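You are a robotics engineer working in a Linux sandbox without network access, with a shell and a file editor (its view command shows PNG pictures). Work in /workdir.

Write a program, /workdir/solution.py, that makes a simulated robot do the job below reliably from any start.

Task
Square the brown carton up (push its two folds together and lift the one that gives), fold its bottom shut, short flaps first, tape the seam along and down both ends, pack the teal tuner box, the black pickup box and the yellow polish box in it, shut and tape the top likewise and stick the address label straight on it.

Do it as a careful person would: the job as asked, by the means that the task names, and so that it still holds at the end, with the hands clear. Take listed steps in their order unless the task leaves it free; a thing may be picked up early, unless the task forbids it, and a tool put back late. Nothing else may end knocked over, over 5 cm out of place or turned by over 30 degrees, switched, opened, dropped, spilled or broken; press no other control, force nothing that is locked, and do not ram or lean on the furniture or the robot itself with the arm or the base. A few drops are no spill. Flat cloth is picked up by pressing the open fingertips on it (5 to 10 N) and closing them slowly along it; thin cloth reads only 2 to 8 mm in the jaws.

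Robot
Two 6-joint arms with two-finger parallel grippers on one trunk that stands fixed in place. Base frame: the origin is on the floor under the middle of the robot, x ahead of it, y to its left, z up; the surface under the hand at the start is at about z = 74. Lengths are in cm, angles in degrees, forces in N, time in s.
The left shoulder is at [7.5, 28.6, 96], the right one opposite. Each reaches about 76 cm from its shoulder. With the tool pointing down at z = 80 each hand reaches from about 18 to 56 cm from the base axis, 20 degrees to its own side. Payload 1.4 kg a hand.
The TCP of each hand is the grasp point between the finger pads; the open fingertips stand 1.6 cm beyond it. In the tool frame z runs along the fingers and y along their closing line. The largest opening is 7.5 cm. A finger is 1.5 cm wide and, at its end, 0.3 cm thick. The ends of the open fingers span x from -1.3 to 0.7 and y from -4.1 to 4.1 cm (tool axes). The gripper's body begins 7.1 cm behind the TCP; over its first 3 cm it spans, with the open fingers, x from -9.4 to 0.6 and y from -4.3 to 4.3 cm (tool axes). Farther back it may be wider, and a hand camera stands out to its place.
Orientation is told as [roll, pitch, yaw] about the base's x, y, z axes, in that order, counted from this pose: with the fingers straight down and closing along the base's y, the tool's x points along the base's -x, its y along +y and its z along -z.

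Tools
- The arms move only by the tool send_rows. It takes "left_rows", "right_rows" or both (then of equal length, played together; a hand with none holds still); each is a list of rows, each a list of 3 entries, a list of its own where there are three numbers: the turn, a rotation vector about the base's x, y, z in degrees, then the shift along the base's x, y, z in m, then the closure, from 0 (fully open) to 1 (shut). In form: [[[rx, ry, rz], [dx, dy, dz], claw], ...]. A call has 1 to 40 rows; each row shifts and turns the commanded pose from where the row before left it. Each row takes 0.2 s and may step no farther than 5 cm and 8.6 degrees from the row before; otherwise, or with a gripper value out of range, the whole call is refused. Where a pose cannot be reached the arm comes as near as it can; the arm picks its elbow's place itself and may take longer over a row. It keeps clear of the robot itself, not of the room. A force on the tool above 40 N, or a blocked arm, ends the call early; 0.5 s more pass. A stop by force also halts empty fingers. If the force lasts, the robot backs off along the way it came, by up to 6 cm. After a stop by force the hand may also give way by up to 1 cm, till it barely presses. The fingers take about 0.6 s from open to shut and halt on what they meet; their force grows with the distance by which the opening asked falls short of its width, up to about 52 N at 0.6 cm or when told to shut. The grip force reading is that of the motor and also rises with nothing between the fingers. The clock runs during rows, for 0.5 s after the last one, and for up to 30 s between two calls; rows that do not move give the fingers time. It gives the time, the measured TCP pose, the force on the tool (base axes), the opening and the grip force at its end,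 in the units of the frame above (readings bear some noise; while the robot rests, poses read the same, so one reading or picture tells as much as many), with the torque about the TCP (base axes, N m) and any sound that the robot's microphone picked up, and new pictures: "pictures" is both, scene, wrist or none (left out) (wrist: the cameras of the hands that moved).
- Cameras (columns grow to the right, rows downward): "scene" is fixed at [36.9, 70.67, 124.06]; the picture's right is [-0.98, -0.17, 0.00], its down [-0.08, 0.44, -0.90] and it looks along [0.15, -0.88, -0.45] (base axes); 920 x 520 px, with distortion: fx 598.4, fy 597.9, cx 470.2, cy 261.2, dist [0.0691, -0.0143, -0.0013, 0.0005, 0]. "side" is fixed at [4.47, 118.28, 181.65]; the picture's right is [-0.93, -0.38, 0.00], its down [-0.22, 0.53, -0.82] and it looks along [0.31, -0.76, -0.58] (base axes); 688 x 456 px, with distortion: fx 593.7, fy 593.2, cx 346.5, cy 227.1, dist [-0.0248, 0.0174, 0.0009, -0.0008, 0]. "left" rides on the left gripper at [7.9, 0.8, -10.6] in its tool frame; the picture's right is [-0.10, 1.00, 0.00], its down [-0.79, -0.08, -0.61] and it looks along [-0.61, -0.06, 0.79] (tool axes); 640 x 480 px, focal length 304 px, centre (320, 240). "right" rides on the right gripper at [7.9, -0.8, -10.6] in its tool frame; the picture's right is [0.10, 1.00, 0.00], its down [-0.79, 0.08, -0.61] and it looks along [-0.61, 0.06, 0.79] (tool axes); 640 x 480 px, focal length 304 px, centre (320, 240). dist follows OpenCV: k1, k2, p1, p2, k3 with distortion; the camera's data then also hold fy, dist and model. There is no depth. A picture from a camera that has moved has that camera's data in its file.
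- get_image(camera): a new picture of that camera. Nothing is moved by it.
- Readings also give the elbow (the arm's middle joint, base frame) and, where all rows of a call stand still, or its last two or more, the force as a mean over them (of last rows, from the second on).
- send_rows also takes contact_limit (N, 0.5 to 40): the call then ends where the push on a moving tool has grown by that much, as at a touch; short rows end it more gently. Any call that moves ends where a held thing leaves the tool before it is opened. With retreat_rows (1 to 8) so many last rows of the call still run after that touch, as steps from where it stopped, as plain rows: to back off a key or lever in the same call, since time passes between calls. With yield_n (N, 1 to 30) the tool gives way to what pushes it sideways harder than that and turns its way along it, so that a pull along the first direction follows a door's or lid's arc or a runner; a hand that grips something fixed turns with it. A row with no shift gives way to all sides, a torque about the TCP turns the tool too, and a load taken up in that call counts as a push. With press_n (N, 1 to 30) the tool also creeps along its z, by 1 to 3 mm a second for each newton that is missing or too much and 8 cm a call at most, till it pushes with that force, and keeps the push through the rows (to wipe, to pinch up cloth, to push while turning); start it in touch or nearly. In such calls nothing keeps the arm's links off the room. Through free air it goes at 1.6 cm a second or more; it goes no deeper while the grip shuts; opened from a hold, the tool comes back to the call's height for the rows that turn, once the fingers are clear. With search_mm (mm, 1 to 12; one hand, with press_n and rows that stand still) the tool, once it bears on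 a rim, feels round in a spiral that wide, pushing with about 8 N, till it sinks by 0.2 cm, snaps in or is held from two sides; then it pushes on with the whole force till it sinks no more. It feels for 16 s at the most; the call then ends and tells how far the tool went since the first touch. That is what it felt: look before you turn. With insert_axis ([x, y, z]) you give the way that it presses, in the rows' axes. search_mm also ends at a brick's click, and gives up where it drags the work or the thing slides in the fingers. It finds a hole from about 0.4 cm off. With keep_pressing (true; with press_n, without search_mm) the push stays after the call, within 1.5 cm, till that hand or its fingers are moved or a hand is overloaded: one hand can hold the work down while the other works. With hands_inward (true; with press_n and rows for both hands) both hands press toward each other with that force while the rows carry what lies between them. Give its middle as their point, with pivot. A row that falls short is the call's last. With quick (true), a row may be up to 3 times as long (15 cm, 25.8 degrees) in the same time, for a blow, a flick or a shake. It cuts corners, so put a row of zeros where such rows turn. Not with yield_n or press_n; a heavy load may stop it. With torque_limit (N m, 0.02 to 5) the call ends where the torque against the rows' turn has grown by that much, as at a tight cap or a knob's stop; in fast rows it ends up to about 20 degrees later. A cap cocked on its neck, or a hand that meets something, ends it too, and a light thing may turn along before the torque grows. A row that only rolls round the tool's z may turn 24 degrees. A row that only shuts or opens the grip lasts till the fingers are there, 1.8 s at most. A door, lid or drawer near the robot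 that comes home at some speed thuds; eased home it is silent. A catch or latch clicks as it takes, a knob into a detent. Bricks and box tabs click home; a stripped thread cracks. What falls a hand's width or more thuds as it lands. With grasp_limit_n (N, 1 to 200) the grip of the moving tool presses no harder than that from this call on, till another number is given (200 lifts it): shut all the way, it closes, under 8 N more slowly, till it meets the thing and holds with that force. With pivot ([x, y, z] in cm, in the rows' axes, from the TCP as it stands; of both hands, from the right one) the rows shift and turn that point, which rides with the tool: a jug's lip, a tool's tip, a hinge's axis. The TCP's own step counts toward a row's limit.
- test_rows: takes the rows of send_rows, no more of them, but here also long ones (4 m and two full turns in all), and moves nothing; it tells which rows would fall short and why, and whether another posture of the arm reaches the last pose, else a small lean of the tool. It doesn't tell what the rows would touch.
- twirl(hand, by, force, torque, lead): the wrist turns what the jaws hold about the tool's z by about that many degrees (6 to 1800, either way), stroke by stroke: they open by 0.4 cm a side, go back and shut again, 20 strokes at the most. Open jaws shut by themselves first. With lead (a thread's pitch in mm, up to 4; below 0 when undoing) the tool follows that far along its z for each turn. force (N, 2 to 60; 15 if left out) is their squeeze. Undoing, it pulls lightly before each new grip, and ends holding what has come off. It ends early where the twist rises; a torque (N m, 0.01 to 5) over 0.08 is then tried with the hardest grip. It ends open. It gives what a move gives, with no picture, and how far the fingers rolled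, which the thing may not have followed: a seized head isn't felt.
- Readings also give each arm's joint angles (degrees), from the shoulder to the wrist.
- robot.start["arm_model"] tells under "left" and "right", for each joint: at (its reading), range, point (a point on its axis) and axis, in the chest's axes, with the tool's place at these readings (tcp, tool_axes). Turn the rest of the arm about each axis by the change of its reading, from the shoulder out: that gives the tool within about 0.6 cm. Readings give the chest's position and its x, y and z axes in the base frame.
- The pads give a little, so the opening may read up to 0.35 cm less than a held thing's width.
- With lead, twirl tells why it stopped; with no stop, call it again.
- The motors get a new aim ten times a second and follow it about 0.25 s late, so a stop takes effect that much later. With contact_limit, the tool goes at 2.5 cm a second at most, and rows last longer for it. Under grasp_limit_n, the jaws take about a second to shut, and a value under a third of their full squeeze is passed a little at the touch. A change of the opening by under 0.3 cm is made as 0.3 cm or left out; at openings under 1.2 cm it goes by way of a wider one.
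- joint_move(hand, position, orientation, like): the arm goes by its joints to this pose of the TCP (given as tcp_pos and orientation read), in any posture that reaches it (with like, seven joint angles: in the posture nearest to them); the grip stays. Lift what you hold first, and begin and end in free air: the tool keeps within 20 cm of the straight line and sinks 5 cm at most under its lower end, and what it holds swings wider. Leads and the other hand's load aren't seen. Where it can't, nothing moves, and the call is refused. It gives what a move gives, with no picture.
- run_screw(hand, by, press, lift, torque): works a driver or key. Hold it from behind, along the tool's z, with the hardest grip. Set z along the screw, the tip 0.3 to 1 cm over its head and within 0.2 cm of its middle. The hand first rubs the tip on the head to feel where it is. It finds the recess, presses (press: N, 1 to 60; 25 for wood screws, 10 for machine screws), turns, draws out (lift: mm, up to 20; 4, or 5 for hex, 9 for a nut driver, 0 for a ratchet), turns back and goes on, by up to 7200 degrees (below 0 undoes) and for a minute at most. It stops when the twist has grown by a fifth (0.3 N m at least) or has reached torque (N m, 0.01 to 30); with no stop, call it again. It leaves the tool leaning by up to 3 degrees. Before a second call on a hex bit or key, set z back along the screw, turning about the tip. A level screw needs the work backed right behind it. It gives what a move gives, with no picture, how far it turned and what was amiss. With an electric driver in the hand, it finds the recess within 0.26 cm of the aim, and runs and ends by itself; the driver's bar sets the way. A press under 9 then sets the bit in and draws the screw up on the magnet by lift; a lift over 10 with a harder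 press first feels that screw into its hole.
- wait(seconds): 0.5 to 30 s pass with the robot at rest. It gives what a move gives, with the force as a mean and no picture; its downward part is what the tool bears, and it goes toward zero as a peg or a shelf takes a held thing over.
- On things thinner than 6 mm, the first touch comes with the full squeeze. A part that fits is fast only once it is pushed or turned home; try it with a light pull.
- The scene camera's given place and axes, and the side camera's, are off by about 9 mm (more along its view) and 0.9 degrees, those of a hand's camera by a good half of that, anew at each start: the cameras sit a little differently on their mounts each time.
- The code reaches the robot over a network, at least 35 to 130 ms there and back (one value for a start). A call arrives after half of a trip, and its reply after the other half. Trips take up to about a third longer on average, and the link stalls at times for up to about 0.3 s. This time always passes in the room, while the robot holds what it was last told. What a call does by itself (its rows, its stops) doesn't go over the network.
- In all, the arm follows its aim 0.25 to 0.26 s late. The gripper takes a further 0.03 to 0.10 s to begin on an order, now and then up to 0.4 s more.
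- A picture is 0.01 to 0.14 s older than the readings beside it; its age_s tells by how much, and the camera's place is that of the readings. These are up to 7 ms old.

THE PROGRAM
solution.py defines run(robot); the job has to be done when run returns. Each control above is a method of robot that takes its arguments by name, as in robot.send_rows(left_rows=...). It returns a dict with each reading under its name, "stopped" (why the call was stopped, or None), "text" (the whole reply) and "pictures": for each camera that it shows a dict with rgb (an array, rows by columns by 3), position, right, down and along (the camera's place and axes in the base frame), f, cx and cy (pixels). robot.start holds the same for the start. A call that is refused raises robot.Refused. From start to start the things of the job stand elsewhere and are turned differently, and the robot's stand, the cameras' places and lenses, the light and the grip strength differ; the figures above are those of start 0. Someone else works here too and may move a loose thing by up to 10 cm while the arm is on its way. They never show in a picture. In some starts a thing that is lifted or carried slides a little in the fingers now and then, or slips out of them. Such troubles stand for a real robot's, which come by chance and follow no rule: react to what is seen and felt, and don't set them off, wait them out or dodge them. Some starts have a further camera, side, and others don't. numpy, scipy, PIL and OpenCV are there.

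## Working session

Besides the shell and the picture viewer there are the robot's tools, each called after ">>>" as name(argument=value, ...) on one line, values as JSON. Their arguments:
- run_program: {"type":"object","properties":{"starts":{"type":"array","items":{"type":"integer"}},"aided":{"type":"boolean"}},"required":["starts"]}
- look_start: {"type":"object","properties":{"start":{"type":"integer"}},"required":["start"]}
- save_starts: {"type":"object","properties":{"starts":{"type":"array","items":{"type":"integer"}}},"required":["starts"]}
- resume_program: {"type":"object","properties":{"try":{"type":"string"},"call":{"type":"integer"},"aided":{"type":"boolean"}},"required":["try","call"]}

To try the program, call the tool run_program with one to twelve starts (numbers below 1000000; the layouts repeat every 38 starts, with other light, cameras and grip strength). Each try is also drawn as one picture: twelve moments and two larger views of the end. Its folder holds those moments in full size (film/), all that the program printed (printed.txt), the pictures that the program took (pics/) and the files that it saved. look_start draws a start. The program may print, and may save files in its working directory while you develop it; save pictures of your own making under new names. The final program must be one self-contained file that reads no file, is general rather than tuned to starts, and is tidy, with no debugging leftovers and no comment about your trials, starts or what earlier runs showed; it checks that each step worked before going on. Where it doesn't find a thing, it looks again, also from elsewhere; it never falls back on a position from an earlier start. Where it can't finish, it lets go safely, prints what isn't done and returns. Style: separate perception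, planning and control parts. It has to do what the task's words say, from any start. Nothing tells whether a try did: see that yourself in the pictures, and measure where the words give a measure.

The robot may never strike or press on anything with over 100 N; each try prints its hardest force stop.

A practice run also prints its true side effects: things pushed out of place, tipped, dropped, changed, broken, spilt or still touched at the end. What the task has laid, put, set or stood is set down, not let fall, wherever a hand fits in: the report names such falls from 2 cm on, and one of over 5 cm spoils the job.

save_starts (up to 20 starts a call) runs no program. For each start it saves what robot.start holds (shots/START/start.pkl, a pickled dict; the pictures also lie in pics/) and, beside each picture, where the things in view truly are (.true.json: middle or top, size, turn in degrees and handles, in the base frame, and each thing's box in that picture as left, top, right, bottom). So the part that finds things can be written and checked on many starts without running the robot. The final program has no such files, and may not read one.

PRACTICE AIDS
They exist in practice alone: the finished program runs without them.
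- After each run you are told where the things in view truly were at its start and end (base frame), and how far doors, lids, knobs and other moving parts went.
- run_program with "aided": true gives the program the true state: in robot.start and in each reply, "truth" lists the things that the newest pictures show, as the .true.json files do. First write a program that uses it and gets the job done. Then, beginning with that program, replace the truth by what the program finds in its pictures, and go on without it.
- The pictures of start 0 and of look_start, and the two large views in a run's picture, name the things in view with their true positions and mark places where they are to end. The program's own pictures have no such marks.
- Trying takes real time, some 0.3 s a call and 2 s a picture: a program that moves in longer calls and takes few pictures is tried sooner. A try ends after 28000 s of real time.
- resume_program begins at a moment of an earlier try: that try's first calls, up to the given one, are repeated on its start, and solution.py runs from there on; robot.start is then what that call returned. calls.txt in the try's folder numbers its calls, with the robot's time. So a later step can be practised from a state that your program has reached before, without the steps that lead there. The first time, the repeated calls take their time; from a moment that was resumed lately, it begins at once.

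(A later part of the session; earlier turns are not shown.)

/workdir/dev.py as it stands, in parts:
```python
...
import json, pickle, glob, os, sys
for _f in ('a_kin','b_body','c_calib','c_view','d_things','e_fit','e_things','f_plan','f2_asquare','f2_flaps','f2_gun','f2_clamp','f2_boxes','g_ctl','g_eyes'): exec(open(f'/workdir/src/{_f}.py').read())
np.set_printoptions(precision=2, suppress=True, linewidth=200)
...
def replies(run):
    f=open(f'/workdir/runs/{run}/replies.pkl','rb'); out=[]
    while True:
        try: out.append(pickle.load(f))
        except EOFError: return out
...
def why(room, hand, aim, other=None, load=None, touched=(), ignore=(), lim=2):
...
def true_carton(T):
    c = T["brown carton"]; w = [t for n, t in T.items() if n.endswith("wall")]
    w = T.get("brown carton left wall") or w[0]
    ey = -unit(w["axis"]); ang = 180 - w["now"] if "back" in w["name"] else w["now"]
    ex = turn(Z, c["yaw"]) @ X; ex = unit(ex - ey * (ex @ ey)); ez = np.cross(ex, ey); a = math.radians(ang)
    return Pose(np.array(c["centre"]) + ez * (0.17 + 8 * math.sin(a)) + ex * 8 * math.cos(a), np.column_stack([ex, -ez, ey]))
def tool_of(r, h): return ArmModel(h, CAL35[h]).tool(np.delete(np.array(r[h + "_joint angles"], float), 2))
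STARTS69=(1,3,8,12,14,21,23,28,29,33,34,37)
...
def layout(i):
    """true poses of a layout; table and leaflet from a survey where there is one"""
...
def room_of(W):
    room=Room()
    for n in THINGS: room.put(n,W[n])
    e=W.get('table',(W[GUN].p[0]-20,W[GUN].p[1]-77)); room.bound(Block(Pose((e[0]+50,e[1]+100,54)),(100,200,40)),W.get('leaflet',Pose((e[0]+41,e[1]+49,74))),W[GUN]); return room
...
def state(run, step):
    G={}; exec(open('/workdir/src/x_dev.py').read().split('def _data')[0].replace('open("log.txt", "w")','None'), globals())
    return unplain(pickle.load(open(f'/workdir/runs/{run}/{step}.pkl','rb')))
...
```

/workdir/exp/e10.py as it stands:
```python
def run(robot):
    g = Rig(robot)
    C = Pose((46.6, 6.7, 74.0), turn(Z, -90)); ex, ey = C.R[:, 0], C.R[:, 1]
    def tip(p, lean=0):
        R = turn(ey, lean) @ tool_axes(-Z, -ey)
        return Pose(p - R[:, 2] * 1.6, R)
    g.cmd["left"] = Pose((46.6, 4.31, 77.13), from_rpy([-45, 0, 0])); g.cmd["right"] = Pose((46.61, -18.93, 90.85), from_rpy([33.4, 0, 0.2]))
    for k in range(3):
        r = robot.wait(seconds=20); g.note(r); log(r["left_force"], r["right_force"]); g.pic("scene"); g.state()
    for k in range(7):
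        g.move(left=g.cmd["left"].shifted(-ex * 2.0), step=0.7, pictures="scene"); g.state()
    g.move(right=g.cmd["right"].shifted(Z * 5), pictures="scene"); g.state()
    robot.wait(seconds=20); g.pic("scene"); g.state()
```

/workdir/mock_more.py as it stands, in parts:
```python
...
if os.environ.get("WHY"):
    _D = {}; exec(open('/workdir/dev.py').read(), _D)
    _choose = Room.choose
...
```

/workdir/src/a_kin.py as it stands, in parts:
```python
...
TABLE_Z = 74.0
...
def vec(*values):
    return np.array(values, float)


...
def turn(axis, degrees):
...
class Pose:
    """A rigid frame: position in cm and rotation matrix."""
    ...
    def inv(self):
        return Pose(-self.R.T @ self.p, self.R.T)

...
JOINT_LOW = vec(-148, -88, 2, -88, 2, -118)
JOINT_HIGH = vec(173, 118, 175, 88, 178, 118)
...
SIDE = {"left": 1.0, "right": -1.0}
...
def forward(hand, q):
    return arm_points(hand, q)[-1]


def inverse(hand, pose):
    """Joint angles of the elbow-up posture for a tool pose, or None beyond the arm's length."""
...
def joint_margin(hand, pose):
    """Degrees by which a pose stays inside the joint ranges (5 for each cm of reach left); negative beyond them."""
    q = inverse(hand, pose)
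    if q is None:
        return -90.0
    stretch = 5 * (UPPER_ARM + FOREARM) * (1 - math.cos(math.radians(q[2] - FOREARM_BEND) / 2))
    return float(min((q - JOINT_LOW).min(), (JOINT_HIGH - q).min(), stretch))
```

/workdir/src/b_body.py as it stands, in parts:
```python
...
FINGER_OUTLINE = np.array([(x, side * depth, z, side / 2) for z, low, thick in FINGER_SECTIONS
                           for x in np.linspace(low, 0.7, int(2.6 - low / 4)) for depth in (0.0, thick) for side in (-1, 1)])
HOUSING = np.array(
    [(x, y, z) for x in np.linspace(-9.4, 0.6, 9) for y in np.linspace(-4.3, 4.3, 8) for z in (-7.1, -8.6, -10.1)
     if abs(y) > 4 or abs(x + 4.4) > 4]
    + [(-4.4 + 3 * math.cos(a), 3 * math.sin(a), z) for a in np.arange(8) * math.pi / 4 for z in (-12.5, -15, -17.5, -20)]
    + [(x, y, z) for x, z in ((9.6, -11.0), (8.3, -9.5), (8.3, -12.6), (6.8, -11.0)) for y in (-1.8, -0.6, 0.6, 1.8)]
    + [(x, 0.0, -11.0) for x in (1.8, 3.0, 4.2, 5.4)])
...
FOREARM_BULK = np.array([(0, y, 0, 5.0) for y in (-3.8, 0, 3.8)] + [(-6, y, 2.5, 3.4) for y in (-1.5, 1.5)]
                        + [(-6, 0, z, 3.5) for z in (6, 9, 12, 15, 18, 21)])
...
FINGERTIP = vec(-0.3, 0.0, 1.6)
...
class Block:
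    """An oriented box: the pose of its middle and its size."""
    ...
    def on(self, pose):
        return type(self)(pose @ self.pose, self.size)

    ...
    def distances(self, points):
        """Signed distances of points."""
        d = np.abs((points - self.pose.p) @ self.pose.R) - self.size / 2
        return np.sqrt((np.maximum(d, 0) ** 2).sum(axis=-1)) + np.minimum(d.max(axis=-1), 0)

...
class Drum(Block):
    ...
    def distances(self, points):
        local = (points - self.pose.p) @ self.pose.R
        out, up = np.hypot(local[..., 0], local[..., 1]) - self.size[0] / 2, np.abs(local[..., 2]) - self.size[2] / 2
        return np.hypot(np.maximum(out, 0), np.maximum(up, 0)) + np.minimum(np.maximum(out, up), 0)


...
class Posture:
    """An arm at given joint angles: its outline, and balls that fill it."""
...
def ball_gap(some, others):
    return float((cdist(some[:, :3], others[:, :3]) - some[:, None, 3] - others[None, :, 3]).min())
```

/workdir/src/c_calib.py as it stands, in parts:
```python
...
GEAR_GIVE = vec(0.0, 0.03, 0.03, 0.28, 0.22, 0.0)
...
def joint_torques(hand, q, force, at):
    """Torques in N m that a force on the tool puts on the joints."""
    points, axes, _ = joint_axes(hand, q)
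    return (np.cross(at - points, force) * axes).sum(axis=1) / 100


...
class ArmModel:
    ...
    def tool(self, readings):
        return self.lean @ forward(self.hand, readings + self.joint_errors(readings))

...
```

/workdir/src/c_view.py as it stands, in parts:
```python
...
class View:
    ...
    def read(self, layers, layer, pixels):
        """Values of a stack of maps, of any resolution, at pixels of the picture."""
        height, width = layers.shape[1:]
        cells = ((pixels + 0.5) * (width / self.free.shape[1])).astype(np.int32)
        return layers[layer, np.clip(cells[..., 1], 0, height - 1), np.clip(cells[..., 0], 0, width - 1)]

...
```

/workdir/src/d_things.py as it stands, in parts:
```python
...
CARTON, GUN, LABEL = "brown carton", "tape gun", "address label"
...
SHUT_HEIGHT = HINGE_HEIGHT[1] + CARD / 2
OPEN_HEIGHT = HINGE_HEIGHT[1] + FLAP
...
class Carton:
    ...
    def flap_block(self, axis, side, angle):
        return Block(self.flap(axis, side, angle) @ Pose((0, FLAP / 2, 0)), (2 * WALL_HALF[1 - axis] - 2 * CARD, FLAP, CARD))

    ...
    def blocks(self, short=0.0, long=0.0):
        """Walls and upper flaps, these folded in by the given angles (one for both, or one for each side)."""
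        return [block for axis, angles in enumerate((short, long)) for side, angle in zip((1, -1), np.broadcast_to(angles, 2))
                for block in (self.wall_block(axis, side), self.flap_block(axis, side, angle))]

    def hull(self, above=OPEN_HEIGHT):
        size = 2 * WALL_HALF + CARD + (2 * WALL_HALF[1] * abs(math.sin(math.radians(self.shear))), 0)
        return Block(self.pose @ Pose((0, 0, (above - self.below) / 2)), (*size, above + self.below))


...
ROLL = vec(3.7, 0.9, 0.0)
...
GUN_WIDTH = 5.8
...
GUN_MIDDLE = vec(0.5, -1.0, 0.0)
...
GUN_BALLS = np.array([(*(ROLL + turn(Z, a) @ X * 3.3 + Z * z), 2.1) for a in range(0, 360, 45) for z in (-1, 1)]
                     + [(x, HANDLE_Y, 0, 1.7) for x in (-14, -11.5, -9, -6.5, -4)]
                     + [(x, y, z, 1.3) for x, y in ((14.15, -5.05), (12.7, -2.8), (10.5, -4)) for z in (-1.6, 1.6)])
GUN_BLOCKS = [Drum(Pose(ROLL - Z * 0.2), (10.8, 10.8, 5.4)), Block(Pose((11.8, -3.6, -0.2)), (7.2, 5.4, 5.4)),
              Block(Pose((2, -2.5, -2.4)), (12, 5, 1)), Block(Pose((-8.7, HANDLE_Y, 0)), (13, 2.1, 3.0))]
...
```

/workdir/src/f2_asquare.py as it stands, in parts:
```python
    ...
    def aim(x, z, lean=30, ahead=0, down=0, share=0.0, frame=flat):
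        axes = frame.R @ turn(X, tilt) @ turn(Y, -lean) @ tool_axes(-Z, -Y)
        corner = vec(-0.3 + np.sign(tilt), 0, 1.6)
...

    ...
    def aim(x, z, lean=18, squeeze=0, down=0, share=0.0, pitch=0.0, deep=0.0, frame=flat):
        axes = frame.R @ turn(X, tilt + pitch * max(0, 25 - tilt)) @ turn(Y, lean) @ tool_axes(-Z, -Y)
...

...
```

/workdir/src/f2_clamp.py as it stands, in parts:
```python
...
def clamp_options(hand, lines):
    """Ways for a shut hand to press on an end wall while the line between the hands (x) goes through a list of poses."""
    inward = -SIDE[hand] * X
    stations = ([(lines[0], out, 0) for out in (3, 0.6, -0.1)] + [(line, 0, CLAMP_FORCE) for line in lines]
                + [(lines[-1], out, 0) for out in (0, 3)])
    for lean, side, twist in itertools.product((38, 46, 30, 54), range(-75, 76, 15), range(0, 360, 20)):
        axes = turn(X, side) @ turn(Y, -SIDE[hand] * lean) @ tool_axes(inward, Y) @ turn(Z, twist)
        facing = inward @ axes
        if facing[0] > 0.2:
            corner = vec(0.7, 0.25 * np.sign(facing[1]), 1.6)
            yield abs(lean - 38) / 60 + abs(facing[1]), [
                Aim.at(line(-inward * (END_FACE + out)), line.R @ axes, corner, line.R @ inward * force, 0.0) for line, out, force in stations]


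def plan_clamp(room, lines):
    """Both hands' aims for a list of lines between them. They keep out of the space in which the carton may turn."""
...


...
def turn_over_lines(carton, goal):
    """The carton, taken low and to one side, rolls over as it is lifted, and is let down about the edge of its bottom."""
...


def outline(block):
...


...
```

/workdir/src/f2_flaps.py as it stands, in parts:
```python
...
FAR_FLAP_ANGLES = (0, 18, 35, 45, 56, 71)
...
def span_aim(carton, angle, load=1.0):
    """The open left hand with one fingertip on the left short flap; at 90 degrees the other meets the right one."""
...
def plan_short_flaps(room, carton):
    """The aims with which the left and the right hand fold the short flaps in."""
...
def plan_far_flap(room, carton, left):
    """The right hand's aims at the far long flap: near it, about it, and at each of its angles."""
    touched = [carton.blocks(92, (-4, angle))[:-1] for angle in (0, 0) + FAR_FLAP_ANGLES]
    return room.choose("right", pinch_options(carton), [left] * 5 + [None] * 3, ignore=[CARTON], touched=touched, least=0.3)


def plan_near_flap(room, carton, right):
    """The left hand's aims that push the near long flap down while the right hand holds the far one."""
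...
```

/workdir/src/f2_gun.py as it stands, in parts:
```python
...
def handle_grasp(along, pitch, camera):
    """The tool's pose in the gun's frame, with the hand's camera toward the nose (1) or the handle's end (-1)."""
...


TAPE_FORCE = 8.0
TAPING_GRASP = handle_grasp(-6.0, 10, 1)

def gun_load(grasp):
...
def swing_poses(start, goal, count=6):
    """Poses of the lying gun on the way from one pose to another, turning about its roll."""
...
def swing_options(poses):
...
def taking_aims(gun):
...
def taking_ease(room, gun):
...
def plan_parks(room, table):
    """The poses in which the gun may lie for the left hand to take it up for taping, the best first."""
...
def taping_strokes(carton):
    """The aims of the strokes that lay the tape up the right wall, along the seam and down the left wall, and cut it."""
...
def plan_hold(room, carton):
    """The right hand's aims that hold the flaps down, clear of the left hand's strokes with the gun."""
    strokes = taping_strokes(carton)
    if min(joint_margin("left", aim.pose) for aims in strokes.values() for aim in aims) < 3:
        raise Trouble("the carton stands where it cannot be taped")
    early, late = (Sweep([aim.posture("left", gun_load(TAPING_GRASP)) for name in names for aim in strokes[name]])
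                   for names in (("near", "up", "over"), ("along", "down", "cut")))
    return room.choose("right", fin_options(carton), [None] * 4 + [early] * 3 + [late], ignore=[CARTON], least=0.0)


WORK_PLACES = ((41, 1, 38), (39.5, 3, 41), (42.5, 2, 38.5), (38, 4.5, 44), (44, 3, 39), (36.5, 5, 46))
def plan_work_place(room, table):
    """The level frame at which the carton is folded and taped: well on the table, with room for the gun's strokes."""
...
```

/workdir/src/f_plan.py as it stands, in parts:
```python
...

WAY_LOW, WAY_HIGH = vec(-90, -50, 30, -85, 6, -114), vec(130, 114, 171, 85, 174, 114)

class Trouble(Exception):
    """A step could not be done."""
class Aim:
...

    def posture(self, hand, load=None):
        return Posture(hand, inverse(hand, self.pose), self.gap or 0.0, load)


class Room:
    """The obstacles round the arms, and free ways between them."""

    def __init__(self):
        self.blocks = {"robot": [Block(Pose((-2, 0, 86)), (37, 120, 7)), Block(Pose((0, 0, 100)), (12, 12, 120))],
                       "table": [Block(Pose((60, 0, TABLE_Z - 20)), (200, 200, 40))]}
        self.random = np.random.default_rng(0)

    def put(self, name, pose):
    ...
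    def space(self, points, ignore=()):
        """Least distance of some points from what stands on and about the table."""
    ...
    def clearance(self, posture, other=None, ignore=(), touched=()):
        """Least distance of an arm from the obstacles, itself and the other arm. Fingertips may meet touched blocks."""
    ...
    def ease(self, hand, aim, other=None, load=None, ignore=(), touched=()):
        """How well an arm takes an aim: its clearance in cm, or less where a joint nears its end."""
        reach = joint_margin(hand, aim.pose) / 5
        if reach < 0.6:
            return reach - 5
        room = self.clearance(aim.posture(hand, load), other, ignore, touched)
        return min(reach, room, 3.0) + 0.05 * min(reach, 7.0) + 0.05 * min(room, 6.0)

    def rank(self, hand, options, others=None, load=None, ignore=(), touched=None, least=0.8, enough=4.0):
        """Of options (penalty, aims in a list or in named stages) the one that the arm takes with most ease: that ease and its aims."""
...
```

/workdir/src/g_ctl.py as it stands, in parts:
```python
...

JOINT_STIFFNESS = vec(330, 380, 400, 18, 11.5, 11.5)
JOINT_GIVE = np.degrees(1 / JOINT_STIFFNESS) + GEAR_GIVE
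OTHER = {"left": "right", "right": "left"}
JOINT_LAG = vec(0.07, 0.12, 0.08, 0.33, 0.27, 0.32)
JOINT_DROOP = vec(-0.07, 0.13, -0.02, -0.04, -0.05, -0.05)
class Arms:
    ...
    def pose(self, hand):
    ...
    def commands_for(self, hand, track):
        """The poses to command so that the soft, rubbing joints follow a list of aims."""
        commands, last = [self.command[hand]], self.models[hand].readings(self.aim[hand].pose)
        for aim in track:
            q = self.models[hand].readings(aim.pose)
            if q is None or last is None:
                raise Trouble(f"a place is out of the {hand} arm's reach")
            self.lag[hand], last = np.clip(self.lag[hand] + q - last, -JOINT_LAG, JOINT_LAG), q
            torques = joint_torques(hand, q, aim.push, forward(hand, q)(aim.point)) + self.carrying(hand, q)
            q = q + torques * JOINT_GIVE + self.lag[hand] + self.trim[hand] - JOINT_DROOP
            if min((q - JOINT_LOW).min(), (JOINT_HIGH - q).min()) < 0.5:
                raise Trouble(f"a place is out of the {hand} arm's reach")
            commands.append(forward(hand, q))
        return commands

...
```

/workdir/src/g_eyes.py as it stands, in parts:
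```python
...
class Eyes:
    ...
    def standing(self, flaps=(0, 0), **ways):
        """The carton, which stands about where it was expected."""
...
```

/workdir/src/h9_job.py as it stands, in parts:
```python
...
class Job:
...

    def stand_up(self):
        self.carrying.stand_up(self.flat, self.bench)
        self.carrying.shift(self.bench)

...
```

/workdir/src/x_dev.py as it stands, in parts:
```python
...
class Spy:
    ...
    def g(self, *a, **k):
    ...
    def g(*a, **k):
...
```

View /workdir/pics/m.png

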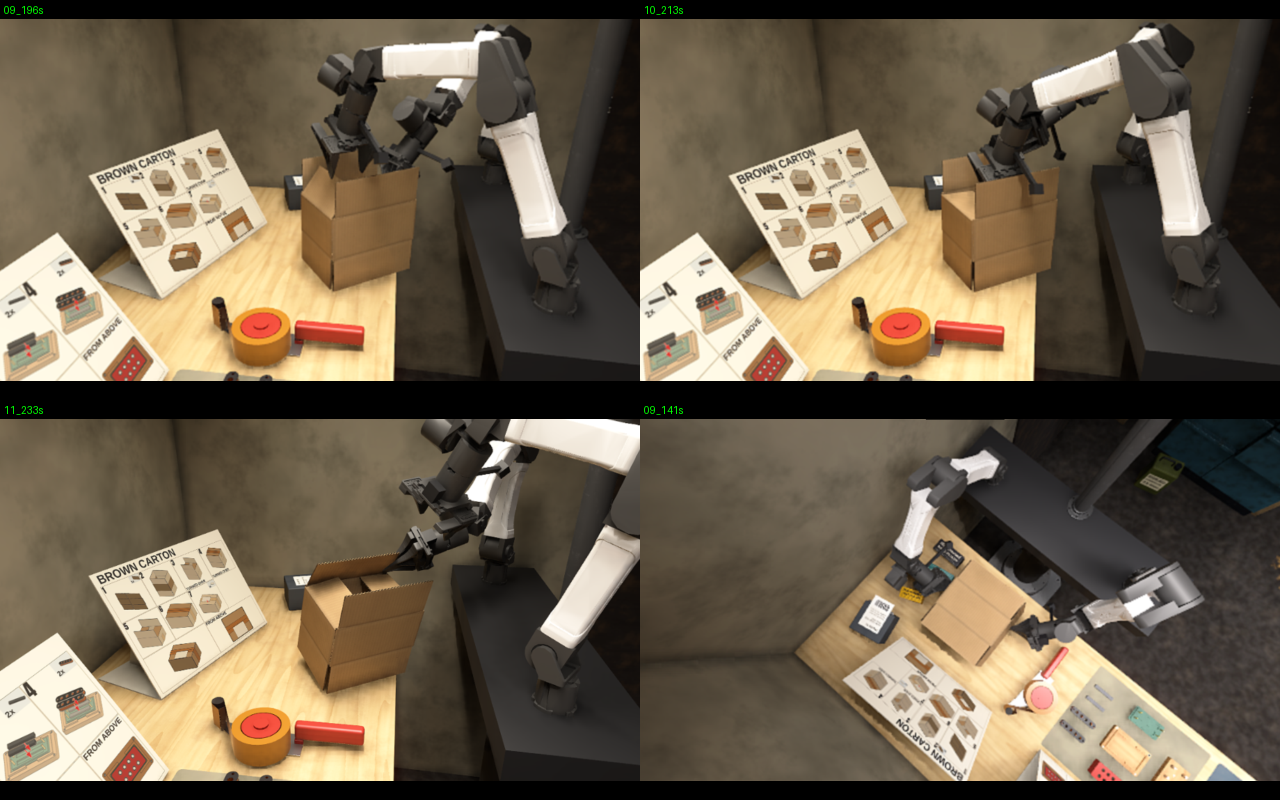

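```bash
cd /workdir; python3 - <<'E'
exec(open('/workdir/dev.py').read())
room=Room()
for x,y,h in WORK_PLACES:
  for below in (OPEN_HEIGHT,SHUT_HEIGHT):
    K=standing(Pose((x,y,74),turn(Z,h)),below); left=span_aim(K,93).posture('left')
    far=plan_far_flap(room,K,left)
    print(x,y,h,below,[round(ball_gap(a.posture('right').bulk,left.bulk),1) for a in far],[round(K.flap_block(1,-1,a).distances(left.outline[:,:3]).min(),1) for a in FAR_FLAP_ANGLES], round(90+math.degrees(math.asin(far[2].pose.R[2,2]))))
for lay in (1,7,12,21,28,33,34):
    W=layout(lay); room=room_of(W); e=W.get('table',(W[GUN].p[0]-20,W[GUN].p[1]-77)); table=Block(Pose((e[0]+50,e[1]+100,54)),(100,200,40))
    bench=plan_work_place(room,table); K=standing(bench,OPEN_HEIGHT); room.blocks[CARTON]=[K.hull(SHUT_HEIGHT+1)]
    hold=plan_hold(room,K)[4].posture('right'); parks=plan_parks(room,table)
    print(lay,'bench',bench.p[:2],'gun',W[GUN].p[:2],round(W[GUN].yaw),'edge',np.round(e),'parks',[(*g(ROLL)[:2].round().astype(int).tolist(),round(g.yaw)) for g in parks[:3]],len(parks))
    if not parks: continue
    poses=swing_poses(W[GUN],parks[0]); print('   space',[round(room.space(p(GUN_BALLS[:,:3]),[GUN]),1) for p in poses])
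    touched = [[block.on(pose) for block in GUN_BLOCKS[:2]] for pose in poses[:1] * 2 + poses + poses[-1:] * 2]
    e,aims=room.rank("left", swing_options(poses), hold, ignore=(GUN, "table"), touched=touched, least=-100, enough=2.0)
    print('   ',round(e,1),[(k,w) for k,a in enumerate(aims) for w in [why(room,'left',a,hold,None,touched[k],(GUN,'table'),0.41)] if w][:4])
E
```

```text
41 1 38 13.2 [7.3, 4.8, 5.8, 4.1, 3.6, 3.6, 3.4, 3.5] [np.float64(6.1), np.float64(4.0), np.float64(2.6), np.float64(1.8), np.float64(1.3), np.float64(0.9)] 70
41 1 38 5.27 [7.3, 4.8, 5.8, 4.1, 3.6, 3.6, 3.4, 3.5] [np.float64(6.1), np.float64(4.0), np.float64(2.6), np.float64(1.8), np.float64(1.3), np.float64(0.9)] 70
39.5 3 41 13.2 [7.3, 4.8, 5.8, 4.1, 3.6, 3.6, 3.4, 3.5] [np.float64(6.1), np.float64(4.0), np.float64(2.6), np.float64(1.8), np.float64(1.3), np.float64(0.9)] 70
39.5 3 41 5.27 [7.1, 4.5, 5.5, 3.8, 3.5, 3.5, 3.2, 3.3] [np.float64(6.1), np.float64(4.0), np.float64(2.6), np.float64(1.8), np.float64(1.3), np.float64(0.9)] 65
42.5 2 38.5 13.2 [7.3, 4.8, 5.8, 4.1, 3.6, 3.6, 3.4, 3.5] [np.float64(6.1), np.float64(4.0), np.float64(2.6), np.float64(1.8), np.float64(1.3), np.float64(0.9)] 70
42.5 2 38.5 5.27 [7.3, 4.8, 5.8, 4.1, 3.6, 3.6, 3.4, 3.5] [np.float64(6.1), np.float64(4.0), np.float64(2.6), np.float64(1.8), np.float64(1.3), np.float64(0.9)] 70
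38 4.5 44 13.2 [7.3, 4.8, 5.8, 4.1, 3.6, 3.6, 3.4, 3.5] [np.float64(6.1), np.float64(4.0), np.float64(2.6), np.float64(1.8), np.float64(1.3), np.float64(0.9)] 70
38 4.5 44 5.27 [7.1, 4.5, 5.5, 3.8, 3.5, 3.5, 3.2, 3.3] [np.float64(6.1), np.float64(4.0), np.float64(2.6), np.float64(1.8), np.float64(1.3), np.float64(0.9)] 65
44 3 39 13.2 [7.3, 4.8, 5.8, 4.1, 3.6, 3.6, 3.4, 3.5] [np.float64(6.1), np.float64(4.0), np.float64(2.6), np.float64(1.8), np.float64(1.3), np.float64(0.9)] 70
44 3 39 5.27 [7.3, 4.8, 5.8, 4.1, 3.6, 3.6, 3.4, 3.5] [np.float64(6.1), np.float64(4.0), np.float64(2.6), np.float64(1.8), np.float64(1.3), np.float64(0.9)] 70
36.5 5 46 13.2 [7.3, 4.8, 5.8, 4.1, 3.6, 3.6, 3.4, 3.5] [np.float64(6.1), np.float64(4.0), np.float64(2.6), np.float64(1.8), np.float64(1.3), np.float64(0.9)] 70
36.5 5 46 5.27 [7.1, 4.5, 5.5, 3.8, 3.5, 3.5, 3.2, 3.3] [np.float64(6.1), np.float64(4.0), np.float64(2.6), np.float64(1.8), np.float64(1.3), np.float64(0.9)] 65
1 bench [41.  1.] gun [42.  22.4] 10 edge [ 22. -54.] parks [] 0
7 bench [41.  1.] gun [48.9 22.2] 5 edge [ 29. -55.] parks [] 0
12 bench [42.5  2. ] gun [52.3 21.6] 3 edge [ 33. -54.] parks [] 0
21 bench [38.   4.5] gun [35.6 24.2] 0 edge [ 18. -54.] parks [] 0
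28 bench [38.   4.5] gun [35.9 26.1] 4 edge [ 18. -50.] parks [] 0
33 bench [38.   4.5] gun [49.  34.7] 0 edge [ 22. -45.] parks [] 0
34 bench [38.   4.5] gun [36.7 33.5] 0 edge [ 15. -45.] parks [] 0
```

```bash
cd /workdir; python3 - <<'E'
exec(open('/workdir/dev.py').read())
for lay in (1,12,21,33,35):
    W=layout(lay); room=room_of(W); e=W.get('table',(W[GUN].p[0]-20,W[GUN].p[1]-77)); table=Block(Pose((e[0]+50,e[1]+100,54)),(100,200,40))
    bench=plan_work_place(room,table); K=standing(bench,OPEN_HEIGHT); room.blocks[CARTON]=[K.hull(SHUT_HEIGHT+1)]
    print(lay,bench.p[:2])
    for x,y,h in ((34,24,47),(37,24,47),(37,24,60),(40,24,47),(37,27,47),(37,30,47)):
        g=Pose((x, y, TABLE_Z + GUN_WIDTH / 2), turn(Z, h)) @ Pose(-ROLL)
        print('  ',x,y,h,round(room.space(g(GUN_BALLS[:,:3]),[GUN]),1),round(-table.distances(g(GUN_MIDDLE) - Z * 10),1),[why(room,'left',a,None,None,(),(GUN,'table'),1.2) for a in taking_aims(g)])
print(len(FINGER_OUTLINE),len(HOUSING),len(FOREARM_BULK))
E
```

```text
1 [41.  1.]
   34 24 47 3.3 7.1 [{}, {'brown 0': (-1.7, 317)}]
   37 24 47 3.3 7.1 [{'brown 0': (1.0, 317)}, {'brown 0': (-3.5, 317)}]
   37 24 60 1.3 7.1 [{'brown 0': (-2.7, 147)}, {'brown 0': (-5.3, 317)}]
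   40 24 47 3.3 7.1 [{'brown 0': (-0.7, 147)}, {'brown 0': (-5.0, 317)}]
   37 27 47 0.3 7.1 [{}, {'brown 0': (-1.0, 317)}]
   37 30 47 -2.7 7.1 [{}, {}]
12 [42.5  2. ]
   34 24 47 2.5 0.6 [{}, {'brown 0': (-1.5, 317)}]
   37 24 47 2.5 3.6 [{'brown 0': (1.0, 317)}, {'brown 0': (-3.3, 317)}]
   37 24 60 0.5 4.4 [{'brown 0': (-2.5, 147)}, {'brown 0': (-5.3, 317)}]
   40 24 47 2.5 6.6 [{'brown 0': (-0.5, 147)}, {'brown 0': (-5.0, 317)}]
   37 27 47 -0.5 3.6 [{}, {'brown 0': (-0.9, 317)}]
   37 30 47 -2.7 3.6 [{}, {}]
21 [38.   4.5]
   34 24 47 4.9 7.1 [{'brown 0': (-0.6, 147)}, {'brown 0': (-5.1, 317)}]
   37 24 47 2.9 7.1 [{'brown 0': (-2.7, 147)}, {'brown 0': (-5.0, 317)}]
   37 24 60 -1.0 7.1 [{'brown 0': (-6.5, 131)}, {'brown 0': (-6.9, 147)}]
   40 24 47 0.8 7.1 [{'brown 0': (-4.7, 147)}, {'brown 0': (-5.0, 317)}]
   37 27 47 2.1 7.1 [{'brown 0': (-0.5, 147)}, {'brown 0': (-4.9, 317)}]
   37 30 47 -0.9 7.1 [{'brown 0': (1.2, 317)}, {'brown 0': (-3.2, 317)}]
33 [38.   4.5]
   34 24 47 4.9 7.1 [{'brown 0': (-0.6, 147)}, {'brown 0': (-5.1, 317)}]
   37 24 47 2.9 7.1 [{'brown 0': (-2.7, 147)}, {'brown 0': (-5.0, 317)}]
   37 24 60 -1.0 7.1 [{'brown 0': (-6.5, 131)}, {'brown 0': (-6.9, 147)}]
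   40 24 47 0.8 7.1 [{'brown 0': (-4.7, 147)}, {'brown 0': (-5.0, 317)}]
   37 27 47 5.0 7.1 [{'brown 0': (-0.5, 147)}, {'brown 0': (-4.9, 317)}]
   37 30 47 7.2 7.1 [{'brown 0': (1.2, 317)}, {'brown 0': (-3.2, 317)}]
35 [41.  1.]
   34 24 47 8.1 4.3 [{}, {'brown 0': (-1.7, 317)}]
   37 24 47 6.9 7.1 [{'brown 0': (1.0, 317)}, {'brown 0': (-3.5, 317)}]
   37 24 60 3.2 7.1 [{'brown 0': (-2.7, 147)}, {'brown 0': (-5.3, 317)}]
   40 24 47 5.1 7.1 [{'brown 0': (-0.7, 147)}, {'brown 0': (-5.0, 317)}]
   37 27 47 5.1 7.1 [{}, {'brown 0': (-1.0, 317)}]
   37 30 47 2.1 7.1 [{}, {}]
160 142 11
```

```bash
cd /workdir; cat > /tmp/t.py <<'E'
exec(open('/workdir/dev.py').read())
import sys
for pitch in map(int,sys.argv[1:]):
    TAPING_GRASP=handle_grasp(-6.0,pitch,1)
    print('pitch',pitch,[[round(min(joint_margin('left',a.pose) for s in taping_strokes(standing(Pose((x,y,74),turn(Z,h)),b)).values() for a in s)) for b in (OPEN_HEIGHT,SHUT_HEIGHT)] for x,y,h in WORK_PLACES])
    out=[]
    for lay in (1,7,8,12,21,28,33,34,3,35):
        W=layout(lay); room=room_of(W); e=W.get('table',(W[GUN].p[0]-20,W[GUN].p[1]-77)); table=Block(Pose((e[0]+50,e[1]+100,54)),(100,200,40))
        try: bench=plan_work_place(room,table)
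        except Exception as ex: out.append((lay,'x')); continue
        K=standing(bench,OPEN_HEIGHT); room.blocks[CARTON]=[K.hull(SHUT_HEIGHT)]
        def worth(g): return min(taking_ease(room,g),room.space(g(GUN_BALLS[:,:3]),[GUN])-2.1,-table.distances(g(GUN_MIDDLE)-Z*10)-1)
        b=max((worth(Pose((x, y, TABLE_Z + GUN_WIDTH / 2), turn(Z, h)) @ Pose(-ROLL)),x,y,h) for x in range(28,44,2) for y in range(20,34,2) for h in range(25,61,7))
        out.append((lay,float(bench.p[0]),round(float(b[0]),1),*b[1:]))
    print('  ',out)
E
export OMP_NUM_THREADS=1; python3 /tmp/t.py 10 0 > /tmp/a.txt & python3 /tmp/t.py -10 -20 > /tmp/b.txt; wait; cat /tmp/a.txt /tmp/b.txt
```

```text
pitch 10 [[25, 25], [24, 24], [19, 24], [24, 24], [12, 24], [24, 24]]
   [(1, 41.0, 1.1, 36, 24, 32), (7, 41.0, 1.1, 36, 24, 32), (8, 39.5, 0.2, 38, 24, 25), (12, 42.5, 1.1, 38, 22, 25), (21, 38.0, 0.0, 36, 26, 25), (28, 38.0, 0.5, 36, 28, 32), (33, 38.0, 1.5, 36, 32, 39), (34, 38.0, 1.5, 36, 32, 39), (3, 42.5, 2.7, 38, 32, 46), (35, 41.0, 2.3, 36, 28, 39)]
pitch 0 [[33, 28], [32, 26], [32, 28], [32, 24], [31, 28], [32, 20]]
   [(1, 41.0, 1.5, 36, 24, 32), (7, 42.5, 1.7, 36, 24, 32), (8, 41.0, 1.0, 36, 22, 25), (12, 42.5, 0.7, 36, 24, 32), (21, 38.0, -0.2, 34, 26, 32), (28, 39.5, 1.0, 34, 28, 39), (33, 38.0, 1.1, 34, 32, 46), (34, 39.5, 2.3, 34, 32, 46), (3, 42.5, 2.4, 38, 32, 53), (35, 42.5, 2.2, 34, 28, 46)]
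pitch -10 [[27, 4], [25, 3], [29, 4], [21, 2], [29, 5], [19, 1]]
   [(1, 42.5, 1.4, 34, 24, 39), (7, 42.5, 1.4, 34, 24, 39), (8, 42.5, 1.0, 34, 22, 32), (12, 42.5, 0.2, 36, 24, 39), (21, 38.0, -0.2, 32, 28, 39), (28, 39.5, 1.1, 32, 28, 46), (33, 38.0, 1.7, 30, 32, 60), (34, 39.5, 2.7, 32, 32, 53), (3, 42.5, 2.4, 36, 32, 60), (35, 42.5, 2.2, 34, 28, 46)]
pitch -20 [[6, -19], [5, -21], [6, -18], [4, -24], [6, -18], [2, -25]]
   [(1, 44.0, 1.4, 32, 24, 46), (7, 44.0, 1.2, 32, 24, 46), (8, 44.0, 1.2, 32, 22, 39), (12, 44.0, 0.5, 36, 24, 39), (21, 38.0, -0.4, 30, 26, 46), (28, 39.5, 1.1, 30, 26, 53), (33, 38.0, 2.9, 30, 32, 60), (34, 39.5, 3.2, 30, 30, 60), (3, 44.0, 2.4, 36, 30, 60), (35, 44.0, 2.0, 32, 26, 60)]
```

```bash
cd /workdir; cat > /tmp/ed.py <<'E'
def sub(path, old, new, n=1):
    path = '/workdir/src/' + path + '.py' if '/' not in path and '.' not in path else path
    s = open(path).read(); assert s.count(old) >= 1, (path, old[:80]); open(path, 'w').write(s.replace(old, new) if n == 0 else s.replace(old, new, n))
def between(path, a, b, new):
    path = '/workdir/src/' + path + '.py'
    s = open(path).read(); i = s.index(a); j = s.index(b, i) if b else len(s); open(path, 'w').write(s[:i] + new + s[j:])
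def app(path, new): open('/workdir/src/' + path + '.py', 'a').write(new)
E
cp /tmp/ed.py ed.py; sed -n '/^def joint_torques/,/^class ArmModel/p;/^GEAR/p' src/c_calib.py; python3 - <<'E'
from ed import *
sub('f2_gun', "handle_grasp(-6.0, 10, 1)", "handle_grasp(-6.0, 0, 1)")
sub('f2_flaps', "[left] * 5 + [None] * 3", "left")
sub('g_ctl', '''JOINT_STIFFNESS = vec(330, 380, 400, 18, 11.5, 11.5)
JOINT_GIVE = np.degrees(1 / JOINT_STIFFNESS) + GEAR_GIVE
''', '')
sub('f_plan', '''WAY_LOW, WAY_HIGH =''', '''JOINT_STIFFNESS = vec(330, 380, 400, 18, 11.5, 11.5)
JOINT_GIVE = np.degrees(1 / JOINT_STIFFNESS) + GEAR_GIVE
WAY_LOW, WAY_HIGH =''')
sub('f_plan', '''    def posture(self, hand, load=None):
        return Posture(hand, inverse(hand, self.pose), self.gap or 0.0, load)
''', '''    def posture(self, hand, load=None):
        return Posture(hand, inverse(hand, self.pose), self.gap or 0.0, load)

    def margin(self, hand):
        """Degrees by which the joints stay inside their ranges, also with what they have to be commanded on for the push."""
        margin = joint_margin(hand, self.pose)
        if margin < 0 or not self.push.any():
            return margin
        q = inverse(hand, self.pose)
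        q = q + joint_torques(hand, q, self.push, self.place) * JOINT_GIVE
        return min(margin, (q - JOINT_LOW).min() + 3, (JOINT_HIGH - q).min() + 3)
''')
sub('f_plan', "reach = joint_margin(hand, aim.pose) / 5", "reach = aim.margin(hand) / 5")
sub('g_ctl', '''            q = q + torques * JOINT_GIVE + self.lag[hand] + self.trim[hand] - JOINT_DROOP
            if min((q - JOINT_LOW).min(), (JOINT_HIGH - q).min()) < 0.5:
                raise Trouble(f"a place is out of the {hand} arm's reach")
            commands.append(forward(hand, q))
''', '''            q = q + torques * JOINT_GIVE + self.lag[hand] + self.trim[hand] - JOINT_DROOP
            commands.append(forward(hand, np.clip(q, JOINT_LOW + 0.7, JOINT_HIGH - 0.7)))
''')
sub('f2_gun', 'min(joint_margin("left", aim.pose) for', 'min(aim.margin("left") for')
sub('f2_clamp', '''        if facing[0] > 0.2:''', '''        if facing[0] > 0.25:''')
sub('f2_clamp', "yield abs(lean - 38) / 60 + abs(facing[1]), [", "yield abs(lean - 38) / 60 + 1.5 * abs(facing[1]) + 4 * max(0, 0.5 - facing[0]), [")
sub('f2_clamp', "range(0, 360, 20)", "range(0, 360, 15)")
E
cat > exp/scan4.py <<'E'
exec(open('/workdir/dev.py').read())
import sys
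last=[]
_rank=Room.rank
def rank(s,*a,**k):
    r=_rank(s,*a,**k); last.append(r[0]); return r
Room.rank=rank
room=Room()
cells=list(itertools.product((36,38.5,41,43.5,46),(-4,-1,2,5),(30,36,42,48)))
for x,y,h in cells[int(sys.argv[1])::2]:
    out=[]
    try:
        for below in (OPEN_HEIGHT,SHUT_HEIGHT):
            K=standing(Pose((x,y,74),turn(Z,h)),below); last.clear()
            m=min(a.margin('left') for s in taping_strokes(K).values() for a in s)
            c=min(room.clearance(a.posture('left',gun_load(TAPING_GRASP)),ignore=['table']) for s in taping_strokes(K).values() for a in s) if m>0 else -9
            out+=[m/5,c]
            if min(m/5,c)<0.6: raise Trouble('stroke')
            plan_hold(room,K); plan_short_flaps(room,K); far=plan_far_flap(room,K,span_aim(K,93).posture('left')); plan_near_flap(room,K,far[5].posture('right'))
            out+=last
        last.clear(); g=K.ground; plan_clamp(room,turn_over_lines(g,g)); out+=last
        print(x,y,h,'OK',round(min(out),1),np.round(out,1).tolist(),flush=True)
    except Trouble as e: print(x,y,h,'no',np.round(out+last,1).tolist(),flush=True)
E
export OMP_NUM_THREADS=1; time (python3 exp/scan4.py 0 > /tmp/a.txt & python3 exp/scan4.py 1 > /tmp/b.txt; wait); cat /tmp/a.txt /tmp/b.txt | sort -k1,1n -k2,2n -k3,3n | tr -d ',' > /tmp/scan.txt; grep OK /tmp/scan.txt; grep -c no /tmp/scan.txt
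```

```text
GEAR_PLAY = vec(0.0, 0.11, 0.11, 0.11, 0.13, 0.0)
GEAR_GIVE = vec(0.0, 0.03, 0.03, 0.28, 0.22, 0.0)
def joint_torques(hand, q, force, at):
    """Torques in N m that a force on the tool puts on the joints."""
    points, axes, _ = joint_axes(hand, q)
    return (np.cross(at - points, force) * axes).sum(axis=1) / 100


def weight_torques(hand, q):
    points, axes, tool = joint_axes(hand, q)
    masses = ((2, 1.4, (points[1] + points[2]) / 2), (3, 1.0, (points[2] + points[3]) / 2), (3, 0.45, points[3]),
              (4, 0.4, points[4]), (6, 0.7, tool(-3.5, 0, -9)))
    torques = np.zeros(6)
    for joints, mass, at in masses:
        lever = at - points[:joints]
        torques[:joints] += 0.0981 * mass * (lever[:, 0] * axes[:joints, 1] - lever[:, 1] * axes[:joints, 0])
    return torques


class ArmModel:
38.5 2 42 OK 0.7 [6.1 2.7 0.9 2.4 1.3 1.1 3.0 5.1 1.1 1.5 3.5 1.3 0.7 3.2 2.0 1.0]
38.5 2 48 OK 0.7 [6.9 2.3 0.7 2.6 1.4 1.1 3.4 4.1 1.2 0.7 3.5 1.4 0.9 3.4 2.0 1.3]
38.5 5 42 OK 0.7 [5.4 3.8 1.2 2.4 1.3 1.2 3.0 4.3 1.1 1.6 3.2 1.3 0.7 2.9 1.7 1.0]
38.5 5 48 OK 0.6 [6.1 3.0 0.6 2.5 1.4 1.2 3.3 4.2 1.2 0.9 3.5 1.4 0.9 3.3 2.0 0.7]
41 -1 36 OK 0.9 [6.1 4.4 0.9 2.4 1.3 1.1 3.0 5.7 2.2 1.6 2.5 1.3 1.0 3.0 1.5 1.5]
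41 -1 42 OK 0.7 [6.9 4.2 0.7 2.4 1.4 1.1 3.3 5.8 2.6 1.0 3.1 1.4 1.0 3.3 1.9 1.2]
41 2 36 OK 0.9 [5.4 5.4 1.3 2.4 1.3 1.2 3.0 5.2 2.2 1.6 3.1 1.3 1.0 3.0 1.5 0.9]
41 2 42 OK 0.6 [6.2 4.4 0.6 2.4 1.3 1.2 3.0 5.6 2.6 0.9 3.2 1.3 1.1 3.0 1.6 1.5]
41 5 36 OK 0.8 [4.7 6.2 1.2 2.4 1.2 1.3 3.0 4.1 2.2 1.6 3.1 1.2 1.1 3.0 2.0 0.8]
41 5 42 OK 0.8 [5.5 5.5 0.8 2.4 1.3 1.2 3.0 4.8 2.6 1.1 3.2 1.3 1.1 3.0 1.5 1.4]
41 5 48 OK 0.2 [6.3 4.6 0.2 2.4 1.4 1.2 3.2 5.0 3.1 0.8 3.5 1.4 1.1 3.3 2.0 1.3]
43.5 -4 36 OK 0.6 [5.3 5.9 0.6 1.1 1.4 1.1 3.0 6.0 4.2 1.0 2.4 1.4 1.0 3.0 2.0 1.0]
43.5 -1 36 OK 0.8 [5.4 6.3 0.9 1.2 1.3 1.2 3.0 5.8 4.2 0.8 2.4 1.3 1.1 3.0 2.0 2.0]
43.5 -1 42 OK 0.5 [6.9 6.0 0.5 2.3 1.4 1.1 3.0 5.9 4.5 0.7 2.4 1.4 1.0 3.0 1.5 2.0]
43.5 2 42 OK 0.6 [6.2 6.3 0.6 2.4 1.4 1.2 3.0 5.7 4.5 0.8 2.8 1.4 1.1 3.0 1.5 1.4]
43.5 5 42 OK 0.6 [5.6 7.0 0.6 2.4 1.3 1.2 3.0 5.4 4.5 0.8 3.1 1.3 1.1 3.0 1.5 2.0]
46 -4 36 OK 0.7 [3.0 7.4 0.7 1.0 1.4 1.2 2.8 5.0 6.4 0.7 2.3 1.4 1.0 3.0 0.9 2.0]
63
real	4m36.267s
user	8m31.391s
sys	0m3.204s
```

```bash
grep no /tmp/scan.txt | awk '{n=NF-4; printf "%s,%s,%s:%d(%s) ", $1,$2,$3,n,$NF}' | tr -d ']' | fold -w 220
```

```text
36,-4,30:6(-inf) 36,-4,36:2(0.4) 36,-4,42:2(0.4) 36,-4,48:2(0.4) 36,-1,30:9(-3.3) 36,-1,36:9(-2.2) 36,-1,42:2(0.2) 36,-1,48:2(0.4) 36,2,30:9(-3.3) 36,2,36:9(-2.2) 36,2,42:9(-0.8) 36,2,48:2(0.4) 36,5,30:9(-3.3) 36,5,36:9(
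-2.2) 36,5,42:9(-0.8) 36,5,48:9(0.6) 38.5,-4,30:9(-1.0) 38.5,-4,36:9(-0.1) 38.5,-4,42:16(-inf) 38.5,-4,48:3(-inf) 38.5,-1,30:9(-1.0) 38.5,-1,36:9(-0.1) 38.5,-1,42:16(-inf) 38.5,-1,48:16(-inf) 38.5,2,30:9(-1.0) 38.5,2,36:
9(-0.1) 38.5,5,30:9(-1.0) 38.5,5,36:9(-0.1) 41,-4,30:16(-inf) 41,-4,36:16(-inf) 41,-4,42:16(-inf) 41,-4,48:3(-inf) 41,-1,30:15(-inf) 41,-1,48:3(-inf) 41,2,30:15(-inf) 41,2,48:3(-inf) 41,5,30:15(-inf) 43.5,-4,30:15(-inf) 
43.5,-4,42:3(-inf) 43.5,-4,48:3(-inf) 43.5,-1,30:15(-inf) 43.5,-1,48:3(-inf) 43.5,2,30:15(-inf) 43.5,2,36:15(-inf) 43.5,2,48:3(-inf) 43.5,5,30:15(-inf) 43.5,5,36:15(-inf) 43.5,5,48:3(-inf) 46,-4,30:2(-9.0) 46,-4,42:3(-in
f) 46,-4,48:3(-inf) 46,-1,30:2(8.8) 46,-1,36:15(-inf) 46,-1,42:3(-inf) 46,-1,48:3(-inf) 46,2,30:2(8.8) 46,2,36:15(-inf) 46,2,42:3(-inf) 46,2,48:3(-inf) 46,5,30:2(-9.0) 46,5,36:15(-inf) 46,5,42:3(-inf) 46,5,48:3(-inf) 
```

```bash
cd /workdir; python3 - <<'E'
exec(open('/workdir/dev.py').read())
for run,ns in (('070_start6',range(62,68)),('070_start3',range(70,76))):
    R={x[0]:x for x in replies(run)}; M=state(run,'stand_up')['arms']['models']
    for n in ns:
        if n not in R: continue
        _,r,T=R[n]; c=T['brown carton']; F=Pose((*c['centre'][:2],74),turn(Z,c['yaw'])); w=[(t['n'],t['now'] if 'back' not in k else 180-t['now']) for k,t in T.items() if k.endswith('wall')]
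        P={h:F.inv()@M[h].tool(np.delete(np.array(r[h+'_joint angles'],float),2)) for h in SIDE}
        print(run[-2:],n,c['n'],c['centre'][:2],c['yaw'],max(w),'L',P['left'](FINGERTIP).round(1),'Rout',P['right'](.7,-3.75,1.6).round(1),'Rin',P['right'](.7,3.75,1.6).round(1),'z',P['right'].R[:,2].round(1),(F.R.T@r['right_force']).round())
E
```

```text
t6 62 62 [45.6, 11.0] -85.0 (62, 32.1) L [-10.9   0.7   0.1] Rout [24.1  0.1  8.8] Rin [17.2 -0.6 11.7] z [-0.4  0.2 -0.9] [ 8. -1. -0.]
t6 64 64 [46.2, -1.0] -88.0 (64, 129.3) L [-12.8   0.4   1.8] Rout [ 2.1 -0.4 14.4] Rin [-5.4 -0.9 15. ] z [-0.1  0.3 -0.9] [ 5. -5.  2.]
t6 65 65 [46.1, -0.9] -87.0 (65, 118.8) L [-27.6   0.1  17.1] Rout [ 3.4  0.3 14.5] Rin [-4.1  0.  14.7] z [-0.   0.4 -0.9] [ 2. -3.  1.]
t6 66 66 [47.0, -2.2] -87.0 (66, 109.7) L [-29.   -0.7  17.1] Rout [ 5.9  0.4 15.7] Rin [-1.6  0.1 15.7] z [-0.   0.4 -0.9] [-3.  0.  5.]
t6 67 67 [47.0, -2.2] -87.0 (67, 83.4) L [-29.   -0.7  17.1] Rout [ 8.1  0.7 21.2] Rin [ 0.6  0.4 20.7] z [ 0.   0.4 -0.9] [ 3. -3. -3.]
t3 70 70 [54.3, 10.0] -107.0 (70, 33.400000000000006) L [-11.   -1.    0.3] Rout [23.8 -1.6  9.2] Rin [16.9 -3.3 11.6] z [-0.4  0.5 -0.8] [ 8.  0. -0.]
t3 72 72 [47.9, -6.2] -113.0 (72, 134.5) L [-13.8  -1.3   2. ] Rout [ 1.  -1.7 14.3] Rin [-6.5 -2.4 14.9] z [-0.1  0.5 -0.9] [ 8. -3.  2.]
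t3 73 73 [47.8, -6.1] -112.0 (73, 121.8) L [-28.8  -2.5  17.3] Rout [ 1.9 -1.1 14.3] Rin [-5.5 -1.6 14.6] z [-0.1  0.5 -0.9] [ 2. -1.  2.]
t3 74 74 [48.4, -6.3] -112.0 (74, 104.9) L [-28.8  -3.1  17.3] Rout [ 5.9 -0.5 16.1] Rin [-1.5 -1.1 16.1] z [-0.   0.6 -0.8] [-6. -2.  9.]
t3 75 75 [48.4, -6.3] -112.0 (75, 89.6) L [-28.8  -3.1  17.3] Rout [ 7.9  0.3 21.2] Rin [ 0.4 -0.2 20.8] z [ 0.   0.6 -0.8] [ 2. -2. -2.]
```

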